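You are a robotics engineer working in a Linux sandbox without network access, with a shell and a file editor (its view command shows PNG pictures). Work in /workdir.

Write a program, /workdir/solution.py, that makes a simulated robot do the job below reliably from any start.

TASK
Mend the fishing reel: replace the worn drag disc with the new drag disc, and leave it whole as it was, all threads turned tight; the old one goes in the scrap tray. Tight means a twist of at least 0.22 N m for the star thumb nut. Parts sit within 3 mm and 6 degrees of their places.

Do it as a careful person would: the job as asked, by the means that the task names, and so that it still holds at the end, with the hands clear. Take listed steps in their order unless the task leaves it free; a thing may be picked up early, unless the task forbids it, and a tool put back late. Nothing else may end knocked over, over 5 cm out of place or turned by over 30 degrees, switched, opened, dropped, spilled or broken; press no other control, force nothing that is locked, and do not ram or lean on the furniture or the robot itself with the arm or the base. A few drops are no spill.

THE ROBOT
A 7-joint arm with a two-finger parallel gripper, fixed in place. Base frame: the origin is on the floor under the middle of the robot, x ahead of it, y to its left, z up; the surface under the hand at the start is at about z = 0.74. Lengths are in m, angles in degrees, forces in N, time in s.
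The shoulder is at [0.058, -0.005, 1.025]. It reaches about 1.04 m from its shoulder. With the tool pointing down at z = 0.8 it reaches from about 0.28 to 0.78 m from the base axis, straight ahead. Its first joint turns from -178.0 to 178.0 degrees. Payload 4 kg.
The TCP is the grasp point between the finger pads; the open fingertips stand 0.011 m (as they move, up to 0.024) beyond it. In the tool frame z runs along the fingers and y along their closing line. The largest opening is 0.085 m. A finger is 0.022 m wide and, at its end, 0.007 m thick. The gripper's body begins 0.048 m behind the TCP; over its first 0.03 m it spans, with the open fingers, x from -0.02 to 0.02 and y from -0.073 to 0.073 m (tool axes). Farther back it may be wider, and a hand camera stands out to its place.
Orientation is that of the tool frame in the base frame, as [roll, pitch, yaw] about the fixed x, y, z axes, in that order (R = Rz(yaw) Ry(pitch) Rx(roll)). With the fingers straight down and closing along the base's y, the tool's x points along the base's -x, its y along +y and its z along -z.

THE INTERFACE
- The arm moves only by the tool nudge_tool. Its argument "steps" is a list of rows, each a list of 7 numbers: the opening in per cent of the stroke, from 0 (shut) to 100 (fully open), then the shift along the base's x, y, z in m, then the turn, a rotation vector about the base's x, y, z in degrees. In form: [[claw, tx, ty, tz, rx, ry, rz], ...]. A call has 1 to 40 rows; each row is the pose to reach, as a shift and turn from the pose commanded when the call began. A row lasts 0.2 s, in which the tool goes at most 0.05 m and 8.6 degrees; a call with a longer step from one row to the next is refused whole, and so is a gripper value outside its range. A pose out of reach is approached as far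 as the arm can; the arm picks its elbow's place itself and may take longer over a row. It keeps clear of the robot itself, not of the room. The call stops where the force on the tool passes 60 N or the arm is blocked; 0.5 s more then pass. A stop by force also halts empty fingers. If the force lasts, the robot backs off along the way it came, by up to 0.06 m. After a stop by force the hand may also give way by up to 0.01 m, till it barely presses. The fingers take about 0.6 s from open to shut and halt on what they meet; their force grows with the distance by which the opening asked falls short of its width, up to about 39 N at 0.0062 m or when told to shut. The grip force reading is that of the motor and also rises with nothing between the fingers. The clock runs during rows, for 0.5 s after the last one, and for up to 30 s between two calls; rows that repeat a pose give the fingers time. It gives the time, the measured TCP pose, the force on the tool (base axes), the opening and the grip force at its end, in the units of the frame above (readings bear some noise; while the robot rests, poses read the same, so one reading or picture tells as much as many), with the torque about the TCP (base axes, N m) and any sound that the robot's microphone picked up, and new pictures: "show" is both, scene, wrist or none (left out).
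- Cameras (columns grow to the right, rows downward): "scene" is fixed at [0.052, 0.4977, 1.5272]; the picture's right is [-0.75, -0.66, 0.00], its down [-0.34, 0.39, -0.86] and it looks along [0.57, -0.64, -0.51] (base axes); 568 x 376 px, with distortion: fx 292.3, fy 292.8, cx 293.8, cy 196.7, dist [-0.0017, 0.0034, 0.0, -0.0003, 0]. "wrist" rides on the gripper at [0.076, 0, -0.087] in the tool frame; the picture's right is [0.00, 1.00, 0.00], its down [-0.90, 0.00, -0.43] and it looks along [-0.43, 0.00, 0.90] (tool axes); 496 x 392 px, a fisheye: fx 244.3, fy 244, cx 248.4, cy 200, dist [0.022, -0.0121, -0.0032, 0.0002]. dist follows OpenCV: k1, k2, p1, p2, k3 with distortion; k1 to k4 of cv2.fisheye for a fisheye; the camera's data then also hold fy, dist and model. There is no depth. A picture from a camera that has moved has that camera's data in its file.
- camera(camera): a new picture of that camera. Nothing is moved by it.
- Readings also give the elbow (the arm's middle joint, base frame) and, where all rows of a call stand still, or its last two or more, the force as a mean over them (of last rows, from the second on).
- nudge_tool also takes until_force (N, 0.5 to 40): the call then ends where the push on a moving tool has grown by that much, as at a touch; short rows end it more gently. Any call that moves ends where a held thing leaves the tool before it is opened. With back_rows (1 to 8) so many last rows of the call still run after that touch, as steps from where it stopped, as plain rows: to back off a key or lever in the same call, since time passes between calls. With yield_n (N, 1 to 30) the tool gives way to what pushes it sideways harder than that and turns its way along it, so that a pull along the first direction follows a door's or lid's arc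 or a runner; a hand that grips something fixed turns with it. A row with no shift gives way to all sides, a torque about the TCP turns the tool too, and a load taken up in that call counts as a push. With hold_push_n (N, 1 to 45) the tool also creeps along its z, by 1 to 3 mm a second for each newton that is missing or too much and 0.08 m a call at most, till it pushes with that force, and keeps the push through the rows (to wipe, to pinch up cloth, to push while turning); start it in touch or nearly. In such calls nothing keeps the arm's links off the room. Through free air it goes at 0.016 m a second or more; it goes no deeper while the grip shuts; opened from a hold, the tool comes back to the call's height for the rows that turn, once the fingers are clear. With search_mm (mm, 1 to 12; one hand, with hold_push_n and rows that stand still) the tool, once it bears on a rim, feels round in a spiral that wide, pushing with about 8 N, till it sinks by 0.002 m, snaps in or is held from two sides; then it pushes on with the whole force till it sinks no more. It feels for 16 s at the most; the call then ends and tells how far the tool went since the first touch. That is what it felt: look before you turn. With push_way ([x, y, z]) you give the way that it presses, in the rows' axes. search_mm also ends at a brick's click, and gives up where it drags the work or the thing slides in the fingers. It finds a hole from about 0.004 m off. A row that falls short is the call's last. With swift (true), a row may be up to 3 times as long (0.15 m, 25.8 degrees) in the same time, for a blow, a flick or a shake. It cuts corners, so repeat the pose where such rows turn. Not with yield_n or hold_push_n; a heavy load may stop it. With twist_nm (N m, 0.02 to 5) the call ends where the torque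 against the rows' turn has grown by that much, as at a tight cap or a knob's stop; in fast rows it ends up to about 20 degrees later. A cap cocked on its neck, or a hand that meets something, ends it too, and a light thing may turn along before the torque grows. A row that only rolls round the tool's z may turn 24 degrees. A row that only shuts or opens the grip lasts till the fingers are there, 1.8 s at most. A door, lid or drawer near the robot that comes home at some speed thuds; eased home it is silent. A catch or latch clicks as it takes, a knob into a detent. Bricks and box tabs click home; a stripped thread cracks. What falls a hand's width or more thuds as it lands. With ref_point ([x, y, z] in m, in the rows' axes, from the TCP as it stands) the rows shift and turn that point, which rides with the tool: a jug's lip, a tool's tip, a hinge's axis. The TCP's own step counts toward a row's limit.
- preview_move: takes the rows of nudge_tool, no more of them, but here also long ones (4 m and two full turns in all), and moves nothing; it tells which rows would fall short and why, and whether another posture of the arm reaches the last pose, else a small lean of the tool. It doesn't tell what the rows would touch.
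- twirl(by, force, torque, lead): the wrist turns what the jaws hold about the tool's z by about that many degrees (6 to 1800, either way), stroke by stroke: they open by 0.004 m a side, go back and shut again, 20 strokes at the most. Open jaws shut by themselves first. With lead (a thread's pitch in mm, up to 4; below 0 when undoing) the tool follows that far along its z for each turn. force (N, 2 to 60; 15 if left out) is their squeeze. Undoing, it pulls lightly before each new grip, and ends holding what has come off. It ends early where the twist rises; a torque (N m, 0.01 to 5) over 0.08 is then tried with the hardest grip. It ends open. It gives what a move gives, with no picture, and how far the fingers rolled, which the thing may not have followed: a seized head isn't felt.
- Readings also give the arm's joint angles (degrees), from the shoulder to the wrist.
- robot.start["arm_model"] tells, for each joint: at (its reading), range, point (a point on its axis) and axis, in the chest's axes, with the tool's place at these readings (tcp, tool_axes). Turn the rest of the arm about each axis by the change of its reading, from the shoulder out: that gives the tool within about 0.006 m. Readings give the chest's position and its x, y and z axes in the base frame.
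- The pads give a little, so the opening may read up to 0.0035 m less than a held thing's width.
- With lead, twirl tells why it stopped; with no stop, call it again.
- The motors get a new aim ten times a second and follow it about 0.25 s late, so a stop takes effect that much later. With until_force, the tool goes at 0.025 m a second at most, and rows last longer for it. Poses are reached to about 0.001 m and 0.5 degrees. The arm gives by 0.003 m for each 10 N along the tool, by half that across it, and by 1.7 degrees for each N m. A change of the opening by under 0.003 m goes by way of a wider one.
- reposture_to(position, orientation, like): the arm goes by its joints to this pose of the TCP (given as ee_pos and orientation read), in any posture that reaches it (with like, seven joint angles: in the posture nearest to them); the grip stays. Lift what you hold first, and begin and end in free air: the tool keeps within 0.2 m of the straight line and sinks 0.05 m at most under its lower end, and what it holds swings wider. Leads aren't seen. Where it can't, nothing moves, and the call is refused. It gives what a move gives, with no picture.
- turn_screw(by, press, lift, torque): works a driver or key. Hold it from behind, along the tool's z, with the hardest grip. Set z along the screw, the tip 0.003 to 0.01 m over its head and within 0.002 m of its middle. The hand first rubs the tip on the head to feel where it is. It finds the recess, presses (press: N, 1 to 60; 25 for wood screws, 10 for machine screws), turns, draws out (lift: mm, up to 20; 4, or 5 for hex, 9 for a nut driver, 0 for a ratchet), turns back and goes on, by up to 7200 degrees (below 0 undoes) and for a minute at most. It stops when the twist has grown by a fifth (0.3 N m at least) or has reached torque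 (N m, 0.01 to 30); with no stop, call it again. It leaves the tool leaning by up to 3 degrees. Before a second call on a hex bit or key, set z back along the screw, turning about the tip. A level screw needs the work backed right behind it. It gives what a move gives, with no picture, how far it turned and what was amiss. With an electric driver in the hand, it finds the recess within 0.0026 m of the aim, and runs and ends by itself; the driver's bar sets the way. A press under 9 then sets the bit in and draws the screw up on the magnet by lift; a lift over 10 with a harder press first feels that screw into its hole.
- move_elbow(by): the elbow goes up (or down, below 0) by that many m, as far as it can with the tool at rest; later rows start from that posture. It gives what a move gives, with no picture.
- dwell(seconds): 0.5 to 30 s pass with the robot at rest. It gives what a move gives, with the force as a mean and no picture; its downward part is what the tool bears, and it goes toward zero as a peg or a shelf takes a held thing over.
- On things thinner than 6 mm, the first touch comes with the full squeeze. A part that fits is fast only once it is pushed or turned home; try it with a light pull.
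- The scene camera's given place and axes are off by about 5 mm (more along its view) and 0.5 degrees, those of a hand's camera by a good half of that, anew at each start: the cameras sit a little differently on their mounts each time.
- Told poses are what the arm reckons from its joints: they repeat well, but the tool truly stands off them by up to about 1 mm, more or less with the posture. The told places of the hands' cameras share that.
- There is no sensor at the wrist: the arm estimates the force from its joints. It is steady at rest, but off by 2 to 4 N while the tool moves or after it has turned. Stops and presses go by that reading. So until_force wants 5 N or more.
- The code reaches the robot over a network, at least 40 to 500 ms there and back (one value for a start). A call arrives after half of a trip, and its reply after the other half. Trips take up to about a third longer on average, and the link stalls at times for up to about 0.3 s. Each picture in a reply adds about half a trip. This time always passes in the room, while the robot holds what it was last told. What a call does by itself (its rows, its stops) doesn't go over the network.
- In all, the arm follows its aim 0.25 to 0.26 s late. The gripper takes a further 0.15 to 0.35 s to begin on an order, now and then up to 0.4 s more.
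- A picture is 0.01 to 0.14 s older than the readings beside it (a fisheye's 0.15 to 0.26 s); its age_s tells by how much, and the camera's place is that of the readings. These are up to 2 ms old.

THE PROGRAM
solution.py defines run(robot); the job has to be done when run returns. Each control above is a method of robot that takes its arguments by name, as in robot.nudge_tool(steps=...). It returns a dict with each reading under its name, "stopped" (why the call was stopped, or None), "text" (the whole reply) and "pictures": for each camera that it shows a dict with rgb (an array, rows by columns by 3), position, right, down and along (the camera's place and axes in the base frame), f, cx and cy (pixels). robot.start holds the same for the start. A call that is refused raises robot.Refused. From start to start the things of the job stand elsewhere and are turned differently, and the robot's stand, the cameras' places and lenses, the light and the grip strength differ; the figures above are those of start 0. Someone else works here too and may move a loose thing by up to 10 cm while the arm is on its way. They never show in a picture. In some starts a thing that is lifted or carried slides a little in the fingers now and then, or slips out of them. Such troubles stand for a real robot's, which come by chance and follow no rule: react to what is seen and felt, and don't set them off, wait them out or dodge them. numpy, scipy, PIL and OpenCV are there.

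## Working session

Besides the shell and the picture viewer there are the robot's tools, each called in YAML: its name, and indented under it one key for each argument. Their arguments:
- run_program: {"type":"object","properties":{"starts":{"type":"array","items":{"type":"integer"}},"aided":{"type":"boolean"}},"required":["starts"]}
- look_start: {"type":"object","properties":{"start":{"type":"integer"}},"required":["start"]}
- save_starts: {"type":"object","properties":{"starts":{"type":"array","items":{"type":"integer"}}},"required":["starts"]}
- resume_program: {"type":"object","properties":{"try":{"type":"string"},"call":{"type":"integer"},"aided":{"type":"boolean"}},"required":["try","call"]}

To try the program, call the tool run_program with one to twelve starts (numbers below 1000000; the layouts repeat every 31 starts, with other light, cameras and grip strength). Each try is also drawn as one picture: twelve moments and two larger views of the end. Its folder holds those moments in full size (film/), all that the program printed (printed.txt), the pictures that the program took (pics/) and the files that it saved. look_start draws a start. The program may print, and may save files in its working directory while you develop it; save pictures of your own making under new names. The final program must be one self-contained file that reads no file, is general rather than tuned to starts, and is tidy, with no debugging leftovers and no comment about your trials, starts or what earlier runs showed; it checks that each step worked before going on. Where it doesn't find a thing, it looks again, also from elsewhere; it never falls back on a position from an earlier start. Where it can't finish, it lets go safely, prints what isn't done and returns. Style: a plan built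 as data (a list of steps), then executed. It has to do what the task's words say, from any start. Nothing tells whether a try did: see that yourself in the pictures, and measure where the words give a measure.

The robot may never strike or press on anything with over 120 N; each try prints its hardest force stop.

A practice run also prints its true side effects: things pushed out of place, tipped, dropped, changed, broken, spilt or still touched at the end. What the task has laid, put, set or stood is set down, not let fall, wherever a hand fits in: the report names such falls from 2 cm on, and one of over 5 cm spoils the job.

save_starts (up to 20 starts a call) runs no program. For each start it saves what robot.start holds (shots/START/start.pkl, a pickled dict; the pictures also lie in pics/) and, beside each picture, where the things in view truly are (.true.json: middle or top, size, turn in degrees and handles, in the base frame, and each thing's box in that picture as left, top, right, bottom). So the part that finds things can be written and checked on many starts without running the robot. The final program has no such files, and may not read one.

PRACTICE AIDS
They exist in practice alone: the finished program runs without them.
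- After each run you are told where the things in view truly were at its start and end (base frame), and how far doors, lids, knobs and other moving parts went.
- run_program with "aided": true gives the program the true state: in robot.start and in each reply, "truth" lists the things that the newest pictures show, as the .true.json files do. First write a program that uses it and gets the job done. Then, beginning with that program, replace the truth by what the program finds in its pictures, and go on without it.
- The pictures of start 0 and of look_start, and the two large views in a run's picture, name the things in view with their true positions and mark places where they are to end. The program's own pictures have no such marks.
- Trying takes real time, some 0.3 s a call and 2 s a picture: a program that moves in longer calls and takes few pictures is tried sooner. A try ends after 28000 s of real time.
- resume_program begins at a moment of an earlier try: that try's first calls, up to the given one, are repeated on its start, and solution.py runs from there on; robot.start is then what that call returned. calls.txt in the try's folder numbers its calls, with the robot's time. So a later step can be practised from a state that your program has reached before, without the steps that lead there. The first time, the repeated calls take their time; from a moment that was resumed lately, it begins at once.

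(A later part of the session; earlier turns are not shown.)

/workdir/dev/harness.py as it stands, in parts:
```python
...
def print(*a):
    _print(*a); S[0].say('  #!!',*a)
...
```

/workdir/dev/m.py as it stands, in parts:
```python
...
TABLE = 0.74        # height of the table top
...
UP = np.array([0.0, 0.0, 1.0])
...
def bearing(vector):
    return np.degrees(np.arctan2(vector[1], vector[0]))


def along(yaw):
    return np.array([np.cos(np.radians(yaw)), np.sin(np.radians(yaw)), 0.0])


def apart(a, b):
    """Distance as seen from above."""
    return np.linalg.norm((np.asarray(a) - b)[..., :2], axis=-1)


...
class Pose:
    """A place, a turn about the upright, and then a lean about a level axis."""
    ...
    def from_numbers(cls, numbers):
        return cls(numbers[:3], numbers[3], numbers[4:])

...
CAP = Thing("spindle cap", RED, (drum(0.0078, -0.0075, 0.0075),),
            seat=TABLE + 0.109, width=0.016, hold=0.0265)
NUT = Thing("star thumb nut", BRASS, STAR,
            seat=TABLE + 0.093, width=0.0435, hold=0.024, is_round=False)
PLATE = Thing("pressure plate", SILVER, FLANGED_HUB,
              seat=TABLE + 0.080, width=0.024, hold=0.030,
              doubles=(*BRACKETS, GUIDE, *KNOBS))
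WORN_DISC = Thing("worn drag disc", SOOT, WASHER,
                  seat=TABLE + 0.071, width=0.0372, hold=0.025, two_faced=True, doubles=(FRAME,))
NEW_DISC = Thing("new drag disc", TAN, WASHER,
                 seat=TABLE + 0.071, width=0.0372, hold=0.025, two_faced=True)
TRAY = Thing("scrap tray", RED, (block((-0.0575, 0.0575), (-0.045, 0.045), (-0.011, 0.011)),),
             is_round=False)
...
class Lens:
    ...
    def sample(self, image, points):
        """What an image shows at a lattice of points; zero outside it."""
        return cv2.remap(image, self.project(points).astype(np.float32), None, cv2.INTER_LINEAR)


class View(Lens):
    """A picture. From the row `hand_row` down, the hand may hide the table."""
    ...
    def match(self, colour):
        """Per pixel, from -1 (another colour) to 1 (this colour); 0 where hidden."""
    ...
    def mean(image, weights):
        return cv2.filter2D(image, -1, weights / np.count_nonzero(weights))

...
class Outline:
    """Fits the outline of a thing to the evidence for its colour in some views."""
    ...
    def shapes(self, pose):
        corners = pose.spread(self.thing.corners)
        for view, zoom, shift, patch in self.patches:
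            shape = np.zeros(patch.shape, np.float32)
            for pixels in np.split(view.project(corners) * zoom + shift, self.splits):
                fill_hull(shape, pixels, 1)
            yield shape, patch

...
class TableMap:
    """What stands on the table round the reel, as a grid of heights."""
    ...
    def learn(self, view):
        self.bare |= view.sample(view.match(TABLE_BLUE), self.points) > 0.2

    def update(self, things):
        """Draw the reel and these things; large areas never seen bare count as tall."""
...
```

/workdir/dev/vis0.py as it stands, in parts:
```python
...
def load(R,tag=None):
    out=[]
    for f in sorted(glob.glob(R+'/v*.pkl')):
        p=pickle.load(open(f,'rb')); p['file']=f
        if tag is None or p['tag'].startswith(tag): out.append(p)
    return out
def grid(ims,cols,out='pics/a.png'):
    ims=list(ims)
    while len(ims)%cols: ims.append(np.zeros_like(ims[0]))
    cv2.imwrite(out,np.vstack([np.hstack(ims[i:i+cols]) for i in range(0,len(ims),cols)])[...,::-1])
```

```bash
cd /workdir; L=runs/014_start3/log.txt; grep "  #\|dots\|overlap" $L | cut -c1-170; echo; grep -n "^[0-9]* tighten_nut \[" $L | sed 's/F \[[^,]*,[^,]*,/F/' | cut -c1-150 | sed -n '20,42p;47,60p'
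```

```text
  # rough [175. 615. 740.] 90.0 [-5.  5.] mount [0. 0. 0. 0. 0. 0. 0.]
     dots 3 [ 9.22 -2.21]
     dots 3 [ 8.17 -1.87]
     dots 3 [ 8.88 -2.49]
     dots 4 [ 1.4 -2.9]
     dots 4 [ 2.09 -3.84]
     dots 6 [ 1.9  -3.13]
     dots 3 [ 4.27 -9.6 ]
     dots 2 [ 5.49 -8.44]
     dots 3 [ 4.65 -8.62]
  # measured [180.45 610.12 740.  ] 89.9 [0.45 0.12] mount [ 2.01 -0.18  3.31  0.28 -0.47 -0.05  0.05]
     overlap scrap tray 0.93 [326.91 512.37 754.17] 1
  # found scrap tray at [327.29 511.75 751.  ] tilt 0 err [-0.71 -1.25  0.  ] true tilt 0 dyaw 1
     overlap new drag disc 0.89 [151.24 432.37 748.5 ] 16
     overlap new drag disc 0.89 [151.24 432.5  748.5 ] 18
     overlap new drag disc 0.89 [151.24 432.5  748.67] 18
     overlap new drag disc 0.85 [150.99 432.5  744.5 ] 0
     overlap new drag disc 0.89 [151.37 432.5  748.5 ] 16
  # found new drag disc at [150.99 432.5  744.5 ] tilt 0 err [-0.01  0.5   0.  ] true tilt 0 dyaw 24
  # grasp spindle cap [180.45 610.12 875.5  299.93   0.     0.  ] pitch 0.0 True 0.016
  # closed spindle cap pulled [ 0.13 -0.02  0.4 ] 0.0156
     overlap spindle cap 0.85 [ 63.5  486.88 747.5 ] 0
  # confirm d=0.5 spindle cap at [ 63.5  486.88 747.5 ] tilt 0 err [ 0.5  -0.12  0.  ] true tilt 0 dyaw 29
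     overlap star thumb nut 0.73 [180.83 610.5  839.  ] 0
  # confirm d=0.5 star thumb nut at [180.83 610.5  839.  ] tilt 0 err [0.83 0.5  0.  ] true tilt 0 dyaw -1
     overlap star thumb nut 0.76 [ 16.25 566.62 746.  ] 0
  # confirm d=1.3 star thumb nut at [ 16.25 566.62 746.  ] tilt 0 err [1.25 0.62 0.  ] true tilt 0 dyaw 1
  # grasp pressure plate [180.45 610.12 850.   314.93   0.     0.  ] pitch 0.0 True 0.016
  # closed pressure plate pulled [ 0.4  -0.33  0.4 ] 0.0236
     overlap pressure plate 0.87 [207.5 487.  746.5] 0
  # confirm d=0.5 pressure plate at [207.5 487.  746.5] tilt 0 err [0.5 0.  0. ] true tilt 0 dyaw 30
  # grasp worn drag disc [180.45 610.12 836.   269.93   0.     0.  ] pitch 0.0 True 0.016
  # closed worn drag disc pulled [-0.08  0.05  0.4 ] 0.038
     overlap scrap tray 0.97 [328.66 514.75 751.  ] 0
  # confirm d=3.3 scrap tray at [328.66 514.75 751.  ] tilt 0 err [0.66 1.75 0.  ] true tilt 0 dyaw 0
     overlap scrap tray 0.94 [328.41 512.87 751.  ] 0
  # confirm d=1.9 scrap tray at [328.41 512.87 751.  ] tilt 0 err [ 0.41 -0.13  0.  ] true tilt 0 dyaw 0
     overlap worn drag disc 0.55 [328.66 515.62 748.5 ] 0
  # confirm d=0.9 worn drag disc at [328.66 515.62 748.5 ] tilt 0 err [0.66 1.62 0.  ] true tilt 0 dyaw 30
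  # grasp new drag disc [150.99 432.5  765.   269.93   0.     0.  ] pitch 0.0 True 0.016
     overlap new drag disc 0.88 [151.49 431.62 744.5 ] 0
  # confirm d=1.0 new drag disc at [151.49 431.62 744.5 ] tilt 0 err [ 0.49 -0.38  0.  ] true tilt 0 dyaw 24
  # grasp new drag disc [151.49 431.62 765.   269.93   0.     0.  ] pitch 0.0 True 0.016
     overlap new drag disc 0.89 [150.99 430.5  744.5 ] 0
  # confirm d=1.2 new drag disc at [150.99 430.5  744.5 ] tilt 0 err [-0.01 -1.5   0.  ] true tilt 0 dyaw 24
  # closed new drag disc pulled [-0.08 -0.39  0.1 ] 0.036
     dots 6 [ 0.3  -0.01]
  # sighted [180.75 610.11 740.  ] 89.9 [0.75 0.11] mount [ 2.01 -0.18  3.31  0.28 -0.47 -0.05  0.05]
     overlap new drag disc 0.79 [180.38 610.86 815.5 ] 0
  # confirm d=0.8 new drag disc at [180.38 610.86 815.5 ] tilt 0 err [ 0.38 -0.14 -0.  ] true tilt 0 dyaw 24
  # grasp pressure plate [207.5  487.   770.   269.93   0.     0.  ] pitch 0.0 True 0.016
     overlap pressure plate 0.87 [207.5  486.88 746.5 ] 0
  # confirm d=0.1 pressure plate at [207.5  486.88 746.5 ] tilt 0 err [ 0.5  -0.12  0.  ] true tilt 0 dyaw 30
  # grasp pressure plate [207.5  486.88 770.   269.93   0.     0.  ] pitch 0.0 True 0.016
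     overlap pressure plate 0.86 [207.   486.63 746.5 ] 0
  # confirm d=0.6 pressure plate at [207.   486.63 746.5 ] tilt 0 err [ 0.   -0.37  0.  ] true tilt 0 dyaw 30
  # closed pressure plate pulled [-0.12 -0.   -0.1 ] 0.024
     dots 6 [-0.04 -0.09]
  # sighted [180.71 610.02 740.  ] 89.9 [0.71 0.02] mount [ 2.01 -0.18  3.31  0.28 -0.47 -0.05  0.05]
     overlap pressure plate 0.93 [180.84 610.27 826.5 ] 0
  # confirm d=0.3 pressure plate at [180.84 610.27 826.5 ] tilt 0 err [-0.16  0.27 -0.  ] true tilt 0 dyaw 30
  # grasp star thumb nut [ 16.25 566.62 764.   360.93   0.     0.  ] pitch 0.0 True 0.016
     overlap star thumb nut 0.69 [ 15.5  566.62 746.  ] 0
  # confirm d=0.8 star thumb nut at [ 15.5  566.62 746.  ] tilt 0 err [0.5  0.62 0.  ] true tilt 0 dyaw -1
  # grasp star thumb nut [ 15.5  566.62 764.   359.43   0.     0.  ] pitch 0.0 True 0.016
     overlap star thumb nut 0.79 [ 17.12 566.75 746.  ] 0
  # confirm d=1.6 star thumb nut at [ 17.12 566.75 746.  ] tilt 0 err [2.12 0.75 0.  ] true tilt 0 dyaw 1
     dots 6 [-0.21  0.07]
  # sighted [180.5  610.09 740.  ] 89.9 [0.5  0.09] mount [ 2.01 -0.18  3.31  0.28 -0.47 -0.05  0.05]
     overlap star thumb nut 0.78 [180.62 610.59 846.  ] 0
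  # confirm d=0.5 star thumb nut at [180.62 610.59 846.  ] tilt 0 err [0.62 0.59 0.  ] true tilt 0 dyaw 0
  #!! Trouble in the step 'put the star thumb nut back and turn it tight': the nut did not become tight
     overlap star thumb nut 0.74 [180.37 610.34 839.  ] 0
  # confirm d=0.3 star thumb nut at [180.37 610.34 839.  ] tilt 0 err [0.37 0.34 0.  ] true tilt 0 dyaw 0
     overlap star thumb nut 0.71 [180.5  609.72 839.  ] 0
  # confirm d=0.4 star thumb nut at [180.5  609.72 839.  ] tilt 0 err [ 0.5  -0.28  0.  ] true tilt 0 dyaw 1
  # grasp spindle cap [ 63.5  486.88 766.5  269.93   0.     0.  ] pitch 0.0 True 0.016
     overlap spindle cap 0.96 [ 63.25 487.63 747.5 ] 0
  # confirm d=0.8 spindle cap at [ 63.25 487.63 747.5 ] tilt 0 err [0.25 0.63 0.  ] true tilt 0 dyaw 29
  # grasp spindle cap [ 63.25 487.63 766.5  269.93   0.     0.  ] pitch 0.0 True 0.016
     overlap spindle cap 0.87 [ 63.25 487.38 747.5 ] 0
  # confirm d=0.3 spindle cap at [ 63.25 487.38 747.5 ] tilt 0 err [0.25 0.38 0.  ] true tilt 0 dyaw 29
  # closed spindle cap pulled [ 0.02  0.65 -0.3 ] 0.016
     dots 4 [0.03 0.01]
  # sighted [180.53 610.1  740.  ] 89.9 [0.53 0.1 ] mount [ 2.01 -0.18  3.31  0.28 -0.47 -0.05  0.05]
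     overlap spindle cap 0.65 [180.15 608.6  856.5 ] 0
  # confirm d=1.5 spindle cap at [180.15 608.6  856.5 ] tilt 0 err [ 0.15 -1.4  -0.  ] true tilt 0 dyaw 28
     overlap spindle cap 0.66 [180.15 609.1  856.5 ] 0
  # confirm d=1.1 spindle cap at [180.15 609.1  856.5 ] tilt 0 err [ 0.15 -0.9  -0.  ] true tilt 0 dyaw 28
  #!! The reel is mended, and the worn disc lies in the scrap tray.
  #!! cpu 11 calls 518 clock 1087.2

414:322 tighten_nut [0.1803, 0.6101, 0.8594] [-179.9, 0.0, 29.2] F 2.8] T 0.07 g 0.0432 j 8 -46 
415:323 tighten_nut [0.1805, 0.6097, 0.8587] [-179.9, 0.0, 29.2] F -0.7] T 0.05 g 0.06 j 8 -46 
420:327 tighten_nut [0.18, 0.61, 0.8582] [-179.8, 0.0, 38.1] F 3.7] T -0.07 g 0.0432 j 5 -38 
421:328 tighten_nut [0.18, 0.61, 0.8582] [-179.8, 0.1, 29.2] F -0.2] T -0.1 g 0.0432 j 7 -46 
422:329 tighten_nut [0.18, 0.6101, 0.8584] [-179.8, 0.1, 29.2] F 0.4] T -0.17 g 0.06 j 6 -46 
427:333 tighten_nut [0.1801, 0.61, 0.8582] [180.0, -0.3, 38.4] F 5.8] T -0.05 g 0.0432 j 5 -38 
428:334 tighten_nut [0.18, 0.6101, 0.8582] [-180.0, -0.2, 29.3] F 2.6] T 0.05 g 0.0432 j 7 -46 
429:335 tighten_nut [0.1809, 0.6098, 0.8572] [-180.0, -0.2, 29.3] F -1.5] T 0.07 g 0.06 j 7 -46 
434:339 tighten_nut [0.18, 0.6099, 0.8579] [-179.7, -0.2, 38.2] F 4.8] T -0.02 g 0.0432 j 4 -38 
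435:340 tighten_nut [0.18, 0.6099, 0.8579] [-179.7, -0.2, 29.4] F 4.7] T -0.14 g 0.0432 j 6 -46 
436:341 tighten_nut [0.1813, 0.61, 0.8565] [-179.8, -0.2, 29.3] F 3.0] T 0.12 g 0.06 j 6 -46 
441:345 tighten_nut [0.1795, 0.6097, 0.8572] [-179.8, -0.2, 38.4] F 3.1] T -0.25 g 0.0432 j 6 -38 
442:346 tighten_nut [0.1795, 0.6097, 0.8572] [-179.8, -0.1, 29.3] F 3.6] T 0.17 g 0.0432 j 8 -46 
443:347 tighten_nut [0.1809, 0.6095, 0.8559] [-179.8, -0.1, 29.3] F 1.3] T 0.09 g 0.06 j 8 -46 
448:351 tighten_nut [0.1798, 0.61, 0.8564] [180.0, 0.0, 38.3] F 5.3] T 0.05 g 0.0432 j 5 -38 
449:352 tighten_nut [0.1798, 0.6101, 0.8564] [180.0, 0.0, 29.5] F 0.8] T -0.08 g 0.0432 j 7 -46 
450:353 tighten_nut [0.181, 0.61, 0.8553] [-180.0, 0.0, 29.2] F -1.5] T -0.14 g 0.06 j 7 -46 
455:357 tighten_nut [0.1807, 0.61, 0.8567] [180.0, -0.2, -179.3] F 2.6] T -0.14 g 0.0432 j -27 89 ['stopped in row 7: the torque grew by the amount as
456:358 tighten_nut [0.1807, 0.61, 0.8565] [-179.9, -0.2, -178.6] F 1.2] T -0.1 g 0.06 j -27 90 
460:361 tighten_nut [0.1807, 0.61, 0.8566] [-179.9, -0.2, 178.1] F -0.1] T -0.39 g 0.0432 j -27 86 ['stopped in row 3: the torque grew by the amount a
461:362 tighten_nut [0.1807, 0.61, 0.8565] [-179.9, -0.2, 178.8] F 0.5] T 0.14 g 0.06 j -27 87 
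465:365 tighten_nut [0.1805, 0.61, 0.8565] [-179.9, 0.1, 176.1] F 2.1] T -0.27 g 0.0432 j -26 84 ['stopped in row 3: the torque grew by the amount ask
466:366 tighten_nut [0.1805, 0.61, 0.8564] [-179.9, 0.1, 176.8] F 0.6] T -0.01 g 0.06 j -26 85 
480:377 tighten_nut [0.1805, 0.61, 0.857] [-179.9, 0.2, 165.8] F -1.2] T -0.4 g 0.0432 j -24 75 ['stopped in row 2: the torque grew by the amount aske
481:378 tighten_nut [0.1804, 0.61, 0.8569] [-179.9, 0.2, 166.5] F -1.1] T -0.1 g 0.06 j -24 76 
485:381 tighten_nut [0.1806, 0.61, 0.8564] [179.9, 0.1, 164.6] F -0.2] T -0.54 g 0.0432 j -24 74 ['stopped in row 2: the torque grew by the amount ask
486:382 tighten_nut [0.1806, 0.6101, 0.8564] [179.9, 0.0, 165.3] F 0.2] T 0.17 g 0.06 j -24 75 
490:385 tighten_nut [0.1805, 0.61, 0.8562] [179.9, 0.0, 163.5] F 0.5] T -0.3 g 0.0432 j -24 73 ['stopped in row 2: the torque grew by the amount asked
491:386 tighten_nut [0.1805, 0.6101, 0.8562] [179.9, 0.1, 164.2] F 0.4] T 0.1 g 0.06 j -24 74 
495:389 tighten_nut [0.1804, 0.6101, 0.8561] [180.0, 0.0, 162.5] F 1.4] T -0.26 g 0.0432 j -24 72 ['stopped in row 2: the torque grew by the amount as
496:390 tighten_nut [0.1804, 0.6101, 0.856] [-180.0, 0.1, 163.2] F -0.4] T -0.08 g 0.06 j -24 73 
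500:393 tighten_nut [0.1803, 0.6102, 0.8567] [180.0, 0.0, 161.6] F -0.7] T -0.52 g 0.0432 j -23 71 ['stopped in row 2: the torque grew by the amount a
501:394 tighten_nut [0.1803, 0.6103, 0.8567] [-180.0, 0.1, 162.3] F -0.6] T 0.08 g 0.06 j -24 72 
505:397 tighten_nut [0.1802, 0.6102, 0.8565] [180.0, 0.1, 160.2] F 0.5] T -0.42 g 0.0432 j -23 70 ['stopped in row 2: the torque grew by the amount as
506:398 tighten_nut [0.1801, 0.6103, 0.8565] [-180.0, 0.1, 161.0] F -0.1] T -0.01 g 0.06 j -23 71 
510:401 tighten_nut [0.18, 0.61, 0.8564] [180.0, 0.1, 159.4] F 0.3] T -0.52 g 0.0432 j -23 69 ['stopped in row 2: the torque grew by the amount asked;
511:402 tighten_nut [0.18, 0.6101, 0.8564] [179.9, 0.1, 160.1] F 0.3] T 0.15 g 0.06 j -23 70 
```

```bash
cd /workdir; cat > dev/lib.py <<'E'
from m import *
import pickle,glob,sys,time
from vis0 import grid, load
np.set_printoptions(suppress=True,linewidth=170,precision=2)
TH={t.name:t for t in(CAP,NUT,PLATE,WORN_DISC,NEW_DISC,TRAY)}
def view(p,row=226): return View(p,p['mount'],row)
def tc(p,th):
    t=p['known'][th.name]; return np.array([*t['centre'][:2],np.mean(t['foot_top_z'])])
def show(o,pose,sc=1):
    out=[]
    for (v,zoom,shift,_),(shape,patch) in zip(o.patches,o.shapes(pose)):
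        im=cv2.warpAffine(v.picture['rgb'],np.c_[zoom*np.eye(2),shift],(160,160),flags=cv2.INTER_CUBIC); e=np.dstack([(patch*127+127).astype(np.uint8)]*3)
        im=(255*(im/255.)**.7).astype(np.uint8)
        cv2.drawContours(e,cv2.findContours(shape.astype(np.uint8),0,1)[0],-1,(255,0,0),1); out.append(cv2.resize(np.vstack([im,e]),None,fx=sc,fy=sc,interpolation=cv2.INTER_AREA))
    return out
def mapimg(t):
    im=cv2.applyColorMap(np.clip((t.heights-TABLE)*1500,0,255).astype(np.uint8),cv2.COLORMAP_VIRIDIS)[...,::-1].copy(); im[t.bare>0]//=2; im[t.bare>0]+=np.array([0,0,100],np.uint8); return im[::-1]
E
cat > dev/t9.py <<'E'
from lib import *
L=load('runs/014_start3')
reel=Pose.from_numbers(L[-1]['reel']); t=TableMap(reel)
for p in L[1:25]: t.learn(view(p))
t.update({})
ims=[]
for p in L:
    th=NEW_DISC if p['tag'].startswith('search') and apart(p['position'],tc(p,NEW_DISC))<.11 else WORN_DISC if p['tag'].startswith('scrap>set_down') else CAP if p['tag'].startswith('press_cap>check') else None
    if th:
        v=view(p); c=tc(p,th); o=Outline(th,[(v,v.match(th.colour))],c); ims+=show(o,Pose(c))
        e=along(bearing(v.eye-c)); print(th.name,[v.sample(v.tones,np.array([[q]]))[0,0] for q in(c+e*th.radius,c+e*th.radius*.6+UP*th.height/2,c-e*th.radius*.6+UP*th.height/2,c+e*th.radius*1.4)])
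ims=ims[-8:]; a=np.vstack([np.hstack(ims[:4]),np.hstack(ims[4:8])]); grid([np.hstack([a,cv2.resize(mapimg(t),(640,640))])],1)
E
python3 dev/t9.py
```

```text
new drag disc [array([ 0.59,  0.85, -0.59], dtype=float32), array([0.49, 0.72, 0.57], dtype=float32), array([0.49, 0.72, 0.57], dtype=float32), array([-0.01,  0.02, -0.27], dtype=float32)]
new drag disc [array([0.51, 0.68, 0.01], dtype=float32), array([0.48, 0.7 , 0.54], dtype=float32), array([0.49, 0.72, 0.51], dtype=float32), array([ 0.05,  0.04, -0.06], dtype=float32)]
new drag disc [array([ 0.74,  0.98, -1.29], dtype=float32), array([0.49, 0.73, 0.48], dtype=float32), array([0.5 , 0.71, 0.47], dtype=float32), array([-0.07, -0.04, -0.96], dtype=float32)]
new drag disc [array([ 0.68,  0.9 , -1.  ], dtype=float32), array([0.49, 0.71, 0.57], dtype=float32), array([0.5 , 0.72, 0.57], dtype=float32), array([ 0.02,  0.02, -0.24], dtype=float32)]
new drag disc [array([ 0.51,  0.66, -0.18], dtype=float32), array([0.49, 0.7 , 0.53], dtype=float32), array([0.49, 0.71, 0.52], dtype=float32), array([ 0.02,  0.03, -0.09], dtype=float32)]
new drag disc [array([ 0.62,  0.82, -0.64], dtype=float32), array([0.48, 0.71, 0.49], dtype=float32), array([0.49, 0.69, 0.49], dtype=float32), array([-0.05, -0.05, -1.18], dtype=float32)]
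new drag disc [array([ 0.64,  0.88, -0.91], dtype=float32), array([0.5 , 0.7 , 0.57], dtype=float32), array([0.49, 0.72, 0.57], dtype=float32), array([ 0.02,  0.03, -0.27], dtype=float32)]
new drag disc [array([ 0.54,  0.77, -0.34], dtype=float32), array([0.48, 0.71, 0.54], dtype=float32), array([0.49, 0.72, 0.52], dtype=float32), array([ 0.05,  0.02, -0.09], dtype=float32)]
new drag disc [array([ 0.69,  0.82, -1.3 ], dtype=float32), array([0.49, 0.71, 0.48], dtype=float32), array([0.49, 0.7 , 0.48], dtype=float32), array([-0.03, -0.07, -0.88], dtype=float32)]
worn drag disc [array([ 0.81,  0.39, -1.97], dtype=float32), array([ 0.4 ,  0.33, -0.94], dtype=float32), array([ 0.27,  0.26, -0.32], dtype=float32), array([ 1.24,  0.34, -1.28], dtype=float32)]
spindle cap [array([ 1.66,  0.74, -1.06], dtype=float32), array([ 1.54,  0.3 , -0.63], dtype=float32), array([ 1.45,  0.33, -0.64], dtype=float32), array([ 1.92,  0.79, -1.74], dtype=float32)]
```

View /workdir/pics/a.png

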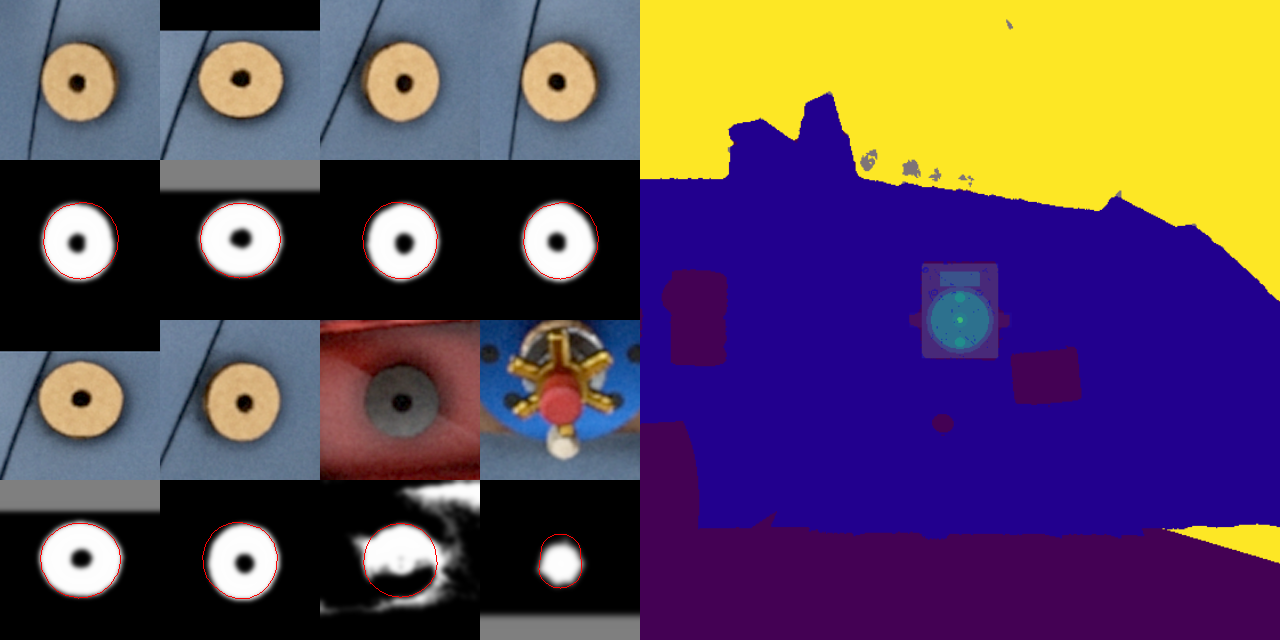

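```bash
cd /workdir; cat > solution.py <<'E'
import numpy as np
def run(robot):
    def many(tag):
        for sec in(0.5,2):
            T=[robot.dwell(seconds=sec) for _ in range(10)]; t=[r['ft_torque'][2] for r in T]
            print(tag,sec,T[-1]['orientation'][2],T[-1]['finger_gap'],round(np.mean(t),2),round(np.std(t),2))
    print(robot.start['text']); many('stop')
    for k in range(3):
        robot.nudge_tool(steps=[[0,0,0,0,0,0,-3]]); many('more')
    robot.nudge_tool(steps=[[70,0,0,0,0,0,0]]); many('open')
    print(robot.dwell(seconds=1)['text'])
    print(robot.preview_move(steps=[[70,0,0,0.05,0,0,0],[70,0,0.3,0.05,0,0,0]]))
    robot.nudge_tool(steps=[[70,0,0,0.04,0,0,0],[70,0,0,0.08,0,0,0],[70,0,0,0.12,0,0,0],[70,0,0,0.16,0,0,0],[70,0,0,0.2,0,0,0],[70,0,0,0.24,0,0,0]])
    r=robot.nudge_tool(steps=[[70,0,0.03*k,0,0,0,0] for k in range(1,7)]); print(r['stopped'],'|',r['text'])
E
```

```text
(no output)
```

resume_program:
  try: "014_start3"
  call: 357
  aided: true

```text
start 3: the program ran to its end; ended at 1062 s after 108 calls; force stops 0; side effects: none; picture: runs/015_start3/film.png
truly, at the start (base frame, m): reel spool middle [0.18, 0.61, 0.799], turned 0.0 degrees; new drag disc middle [0.151, 0.432, 0.744], turned 126.0 degrees; pressure plate middle [0.18, 0.61, 0.826], turned 0.0 degrees; star thumb nut middle [0.18, 0.61, 0.839], turned 0.0 degrees; spindle cap middle [0.18, 0.61, 0.856], turned 0.0 degrees; worn drag disc middle [0.18, 0.61, 0.815], turned 0.0 degrees; reel scrap top [0.328, 0.513, 0.744], turned 5.0 degrees
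truly, at the end (base frame, m): reel spool middle [0.18, 0.61, 0.799], turned 0.0 degrees; new drag disc middle [0.18, 0.611, 0.815], turned 126.0 degrees; pressure plate middle [0.181, 0.61, 0.826], turned 0.0 degrees; star thumb nut middle [0.18, 0.61, 0.839], turned 53.0 degrees; spindle cap middle [0.063, 0.487, 0.747], turned 1.0 degrees; worn drag disc middle [0.328, 0.514, 0.748], turned 0.0 degrees; reel scrap top [0.328, 0.513, 0.744], turned 5.0 degrees; scrap tray middle [0.328, 0.513, 0.751], turned 5.0 degrees; reel leaflet middle [0.228, 0.922, 0.873], turned -9.0 degrees
4, 2.6]
mean force: [2.48, -2.66, 2.45]
ft_torque: [0.58, 0.46, -0.18]
finger_gap: 0.06
finger_force: 0.1
joint angles: [68.1, 54.6, -25.4, 59.4, 21.7, 70.3, 81.4]
elbow: [0.193, 0.315, 1.2709]
chest position: [-0.0, 0.0001, 1.0248]
chest axes: [[1.0, 0.0, 0.0], [0.0, 1.0, 0.0], [0.0, 0.0, 1.0]]
{'stopped': None, 'text': 'would fall short: row 2 (row 2: joint 4 at its end (1 is at the shoulder); short by 0.21 m and 0.0 degrees; no clear posture reaches the last pose from here)', 'would fall short': 'row 2 (row 2: joint 4 at its end (1 is at the shoulder); short by 0.21 m and 0.0 degrees; no clear posture reaches the last pose from here)', 'truth': [{'name': 'reel spool', 'centre': [0.18, 0.61, 0.799], 'size': [0.1, 0.1, 0.05], 'yaw': 0.0, 'tilt': 0, 'foot_top_z': [0.774, 0.824], 'handles': [[0.18, 0.61, 0.807]]}, {'name': 'new drag disc', 'centre': [0.18, 0.611, 0.815], 'size': [0.038, 0.036, 0.009], 'yaw': 126.0, 'tilt': 0, 'foot_top_z': [0.811, 0.82]}, {'name': 'pressure plate', 'centre': [0.181, 0.61, 0.826], 'size': [0.038, 0.036, 0.013], 'yaw': 0.0, 'tilt': 0, 'foot_top_z': [0.82, 0.833]}, {'name': 'star thumb nut', 'centre': [0.18, 0.61, 0.839], 'size': [0.046, 0.043, 0.012], 'yaw':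 53.0, 'tilt': 0, 'foot_top_z': [0.833, 0.845]}, {'name': 'spindle cap', 'centre': [0.063, 0.487, 0.747], 'size': [0.016, 0.016, 0.015], 'yaw': 1.0, 'tilt': 0, 'foot_top_z': [0.74, 0.755]}, {'name': 'worn drag disc', 'centre': [0.328, 0.514, 0.748], 'size': [0.038, 0.036, 0.009], 'yaw': 0.0, 'tilt': 0, 'foot_top_z': [0.744, 0.753]}, {'name': 'reel scrap', 'top': [0.328, 0.513, 0.744], 'size': [0.109, 0.084], 'yaw': 5.0}, {'name': 'scrap tray', 'centre': [0.328, 0.513, 0.751], 'size': [0.115, 0.09, 0.022], 'yaw': 5.0, 'tilt': 0, 'foot_top_z': [0.74, 0.762]}, {'name': 'reel leaflet', 'centre': [0.228, 0.922, 0.873], 'size': [0.42, 0.193, 0.265], 'yaw': -9.0, 'tilt': 0, 'foot_top_z': [0.74, 1.005]}], 'pictures': {}}
None | clock: 1062.2
ee_pos: [0.1802, 0.6156, 1.0958]
orientation: [-180.0, -0.2, 172.3]
ft_force: [1.2, -2.8, 0.7]
ft_torque: [0.64, 0.16, 0.05]
finger_gap: 0.06
finger_force: 0.0
joint angles: [78.0, 56.3, -13.4, 6.4, 12.3, 117.5, 92.5]
elbow: [0.1378, 0.341, 1.2591]
out of reach, approached as far as the arm can: row 1 (row 1: joint 6 at its end (1 is at the shoulder); short by 0.024 m and 0.0 degrees)
joints allow a turn about the tool's z of: [270.0, -80.0]
chest position: [-0.0, 0.0001, 1.0248]
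chest axes: [[1.0, 0.0, 0.0], [0.0, 1.0, 0.0], [0.0, 0.0, 1.0]]
```

```bash
cd /workdir; grep "^stop\|^more\|^open" runs/015_start3/printed.txt | cut -c1-200
```

```text
stopped in row 7: the torque grew by the amount asked; the commanded pose is now the measured one
stop 0.5 -178.8 0.0432 -0.03 0.1
stop 2 -178.8 0.0432 -0.07 0.12
more 0.5 178.6 0.0432 0.08 0.15
more 2 178.6 0.0432 0.08 0.1
more 0.5 175.8 0.0432 0.06 0.08
more 2 175.7 0.0432 0.12 0.14
more 0.5 172.6 0.0432 0.18 0.16
more 2 172.5 0.0432 0.06 0.15
open 0.5 172.5 0.06 -0.0 0.03
open 2 172.5 0.06 -0.13 0.03
```

```bash
cd /workdir; cat > solution.py <<'E'
import numpy as np
def run(robot):
    y0=robot.start['orientation'][2]%360
    for k in range(1,17):
        r=robot.nudge_tool(steps=[[0,0,0,0,0,0,-3]])
        T=[r]+[robot.dwell(seconds=.5) for _ in range(7)]
        t=[x for x in robot.camera(camera='wrist')['truth'] if 'nut' in x['name']][0] if k%4==0 else {}
        print(round(y0-3*k,1),[round(x['orientation'][2]%360-(y0-3*k),1) for x in T[::7]],[x['ft_torque'][2] for x in T],round(np.mean([x['ft_torque'][2] for x in T]),2),r['finger_gap'],t.get('yaw'),'heard' in r['text'] and r['text'])
    r=robot.nudge_tool(steps=[[70,0,0,0,0,0,0]]);T=[r]+[robot.dwell(seconds=.5) for _ in range(7)]; print([x['ft_torque'][2] for x in T],r['orientation'])
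E
```

```text
(no output)
```

resume_program:
  try: "014_start3"
  call: 357
  aided: true

```text
start 3: the program ran to its end; ended at 1028 s after 140 calls; force stops 0; side effects: none; picture: runs/016_start3/film.png
truly, at the start (base frame, m): reel spool middle [0.18, 0.61, 0.799], turned 0.0 degrees; new drag disc middle [0.151, 0.432, 0.744], turned 126.0 degrees; pressure plate middle [0.18, 0.61, 0.826], turned 0.0 degrees; star thumb nut middle [0.18, 0.61, 0.839], turned 0.0 degrees; spindle cap middle [0.18, 0.61, 0.856], turned 0.0 degrees; worn drag disc middle [0.18, 0.61, 0.815], turned 0.0 degrees; reel scrap top [0.328, 0.513, 0.744], turned 5.0 degrees
truly, at the end (base frame, m): reel spool middle [0.18, 0.61, 0.799], turned -1.0 degrees; new drag disc middle [0.18, 0.611, 0.815], turned 126.0 degrees; pressure plate middle [0.181, 0.61, 0.826], turned -1.0 degrees; star thumb nut middle [0.18, 0.61, 0.839], turned 30.0 degrees; spindle cap middle [0.063, 0.487, 0.747], turned 1.0 degrees; worn drag disc middle [0.328, 0.514, 0.748], turned 0.0 degrees; reel scrap top [0.328, 0.513, 0.744], turned 5.0 degrees; scrap tray middle [0.328, 0.513, 0.751], turned 5.0 degrees; reel leaflet middle [0.228, 0.922, 0.873], turned -9.0 degrees
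177.7 [1.4, 0.8] [0.37, 0.12, 0.18, 0.09, 0.11, 0.16, 0.22, 0.16] 0.18 0.0432 None False
174.7 [1.7, 1.1] [0.69, 0.29, 0.16, 0.18, 0.01, 0.18, 0.21, 0.13] 0.23 0.0436 None False
171.7 [1.6, 0.8] [0.45, 0.25, 0.46, 0.53, 0.49, 0.22, 0.19, 0.2] 0.35 0.0436 None False
168.7 [1.8, 1.0] [0.48, 0.06, 0.37, 0.23, 0.22, 0.38, -0.02, -0.01] 0.21 0.0436 50.0 False
165.7 [2.2, 1.3] [0.93, 0.49, 0.16, 0.25, 0.02, 0.07, 0.21, -0.05] 0.26 0.0436 None False
162.7 [2.1, 1.2] [0.58, 0.18, 0.16, 0.35, 0.23, 0.07, 0.5, 0.31] 0.3 0.0436 None False
159.7 [2.2, 1.2] [0.78, 0.68, 0.6, 0.48, 0.33, 0.56, 0.48, 0.44] 0.54 0.0436 None False
156.7 [2.2, 1.3] [0.44, 0.6, 0.42, 0.1, 0.21, 0.49, 0.63, 0.14] 0.38 0.0436 39.0 False
153.7 [2.5, 1.3] [0.89, 0.15, -0.08, 0.43, 0.66, 0.64, -0.04, 0.27] 0.36 0.0436 None False
150.7 [2.7, 1.6] [1.08, 0.87, 0.28, 0.72, 0.72, 0.16, 0.02, 0.56] 0.55 0.044 None False
147.7 [2.9, 1.6] [0.94, 0.71, 0.66, 0.42, 0.6, 0.71, 0.33, 0.78] 0.64 0.044 None False
144.7 [1.8, 1.4] [0.66, 0.77, 0.54, 0.49, 0.16, 0.7, 0.65, 0.16] 0.52 0.0448 31.0 False
141.7 [2.4, 1.5] [0.83, 0.31, 0.72, 0.05, 0.53, 0.06, 0.11, 0.4] 0.38 0.0448 None False
138.7 [2.1, 1.2] [0.93, 0.36, 0.2, 0.16, 0.36, 0.47, -0.22, -0.01] 0.28 0.0456 None False
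135.7 [1.9, 1.0] [0.7, 0.24, 0.41, 0.15, 0.47, 0.18, 0.44, 0.41] 0.38 0.046 None False
132.7 [2.0, 1.1] [0.6, 0.33, 0.06, 0.14, 0.47, -0.18, 0.08, 0.17] 0.21 0.046 30.0 False
[0.02, -0.01, 0.0, 0.01, -0.05, -0.05, -0.11, -0.08] [-179.8, -0.1, 133.3]
```

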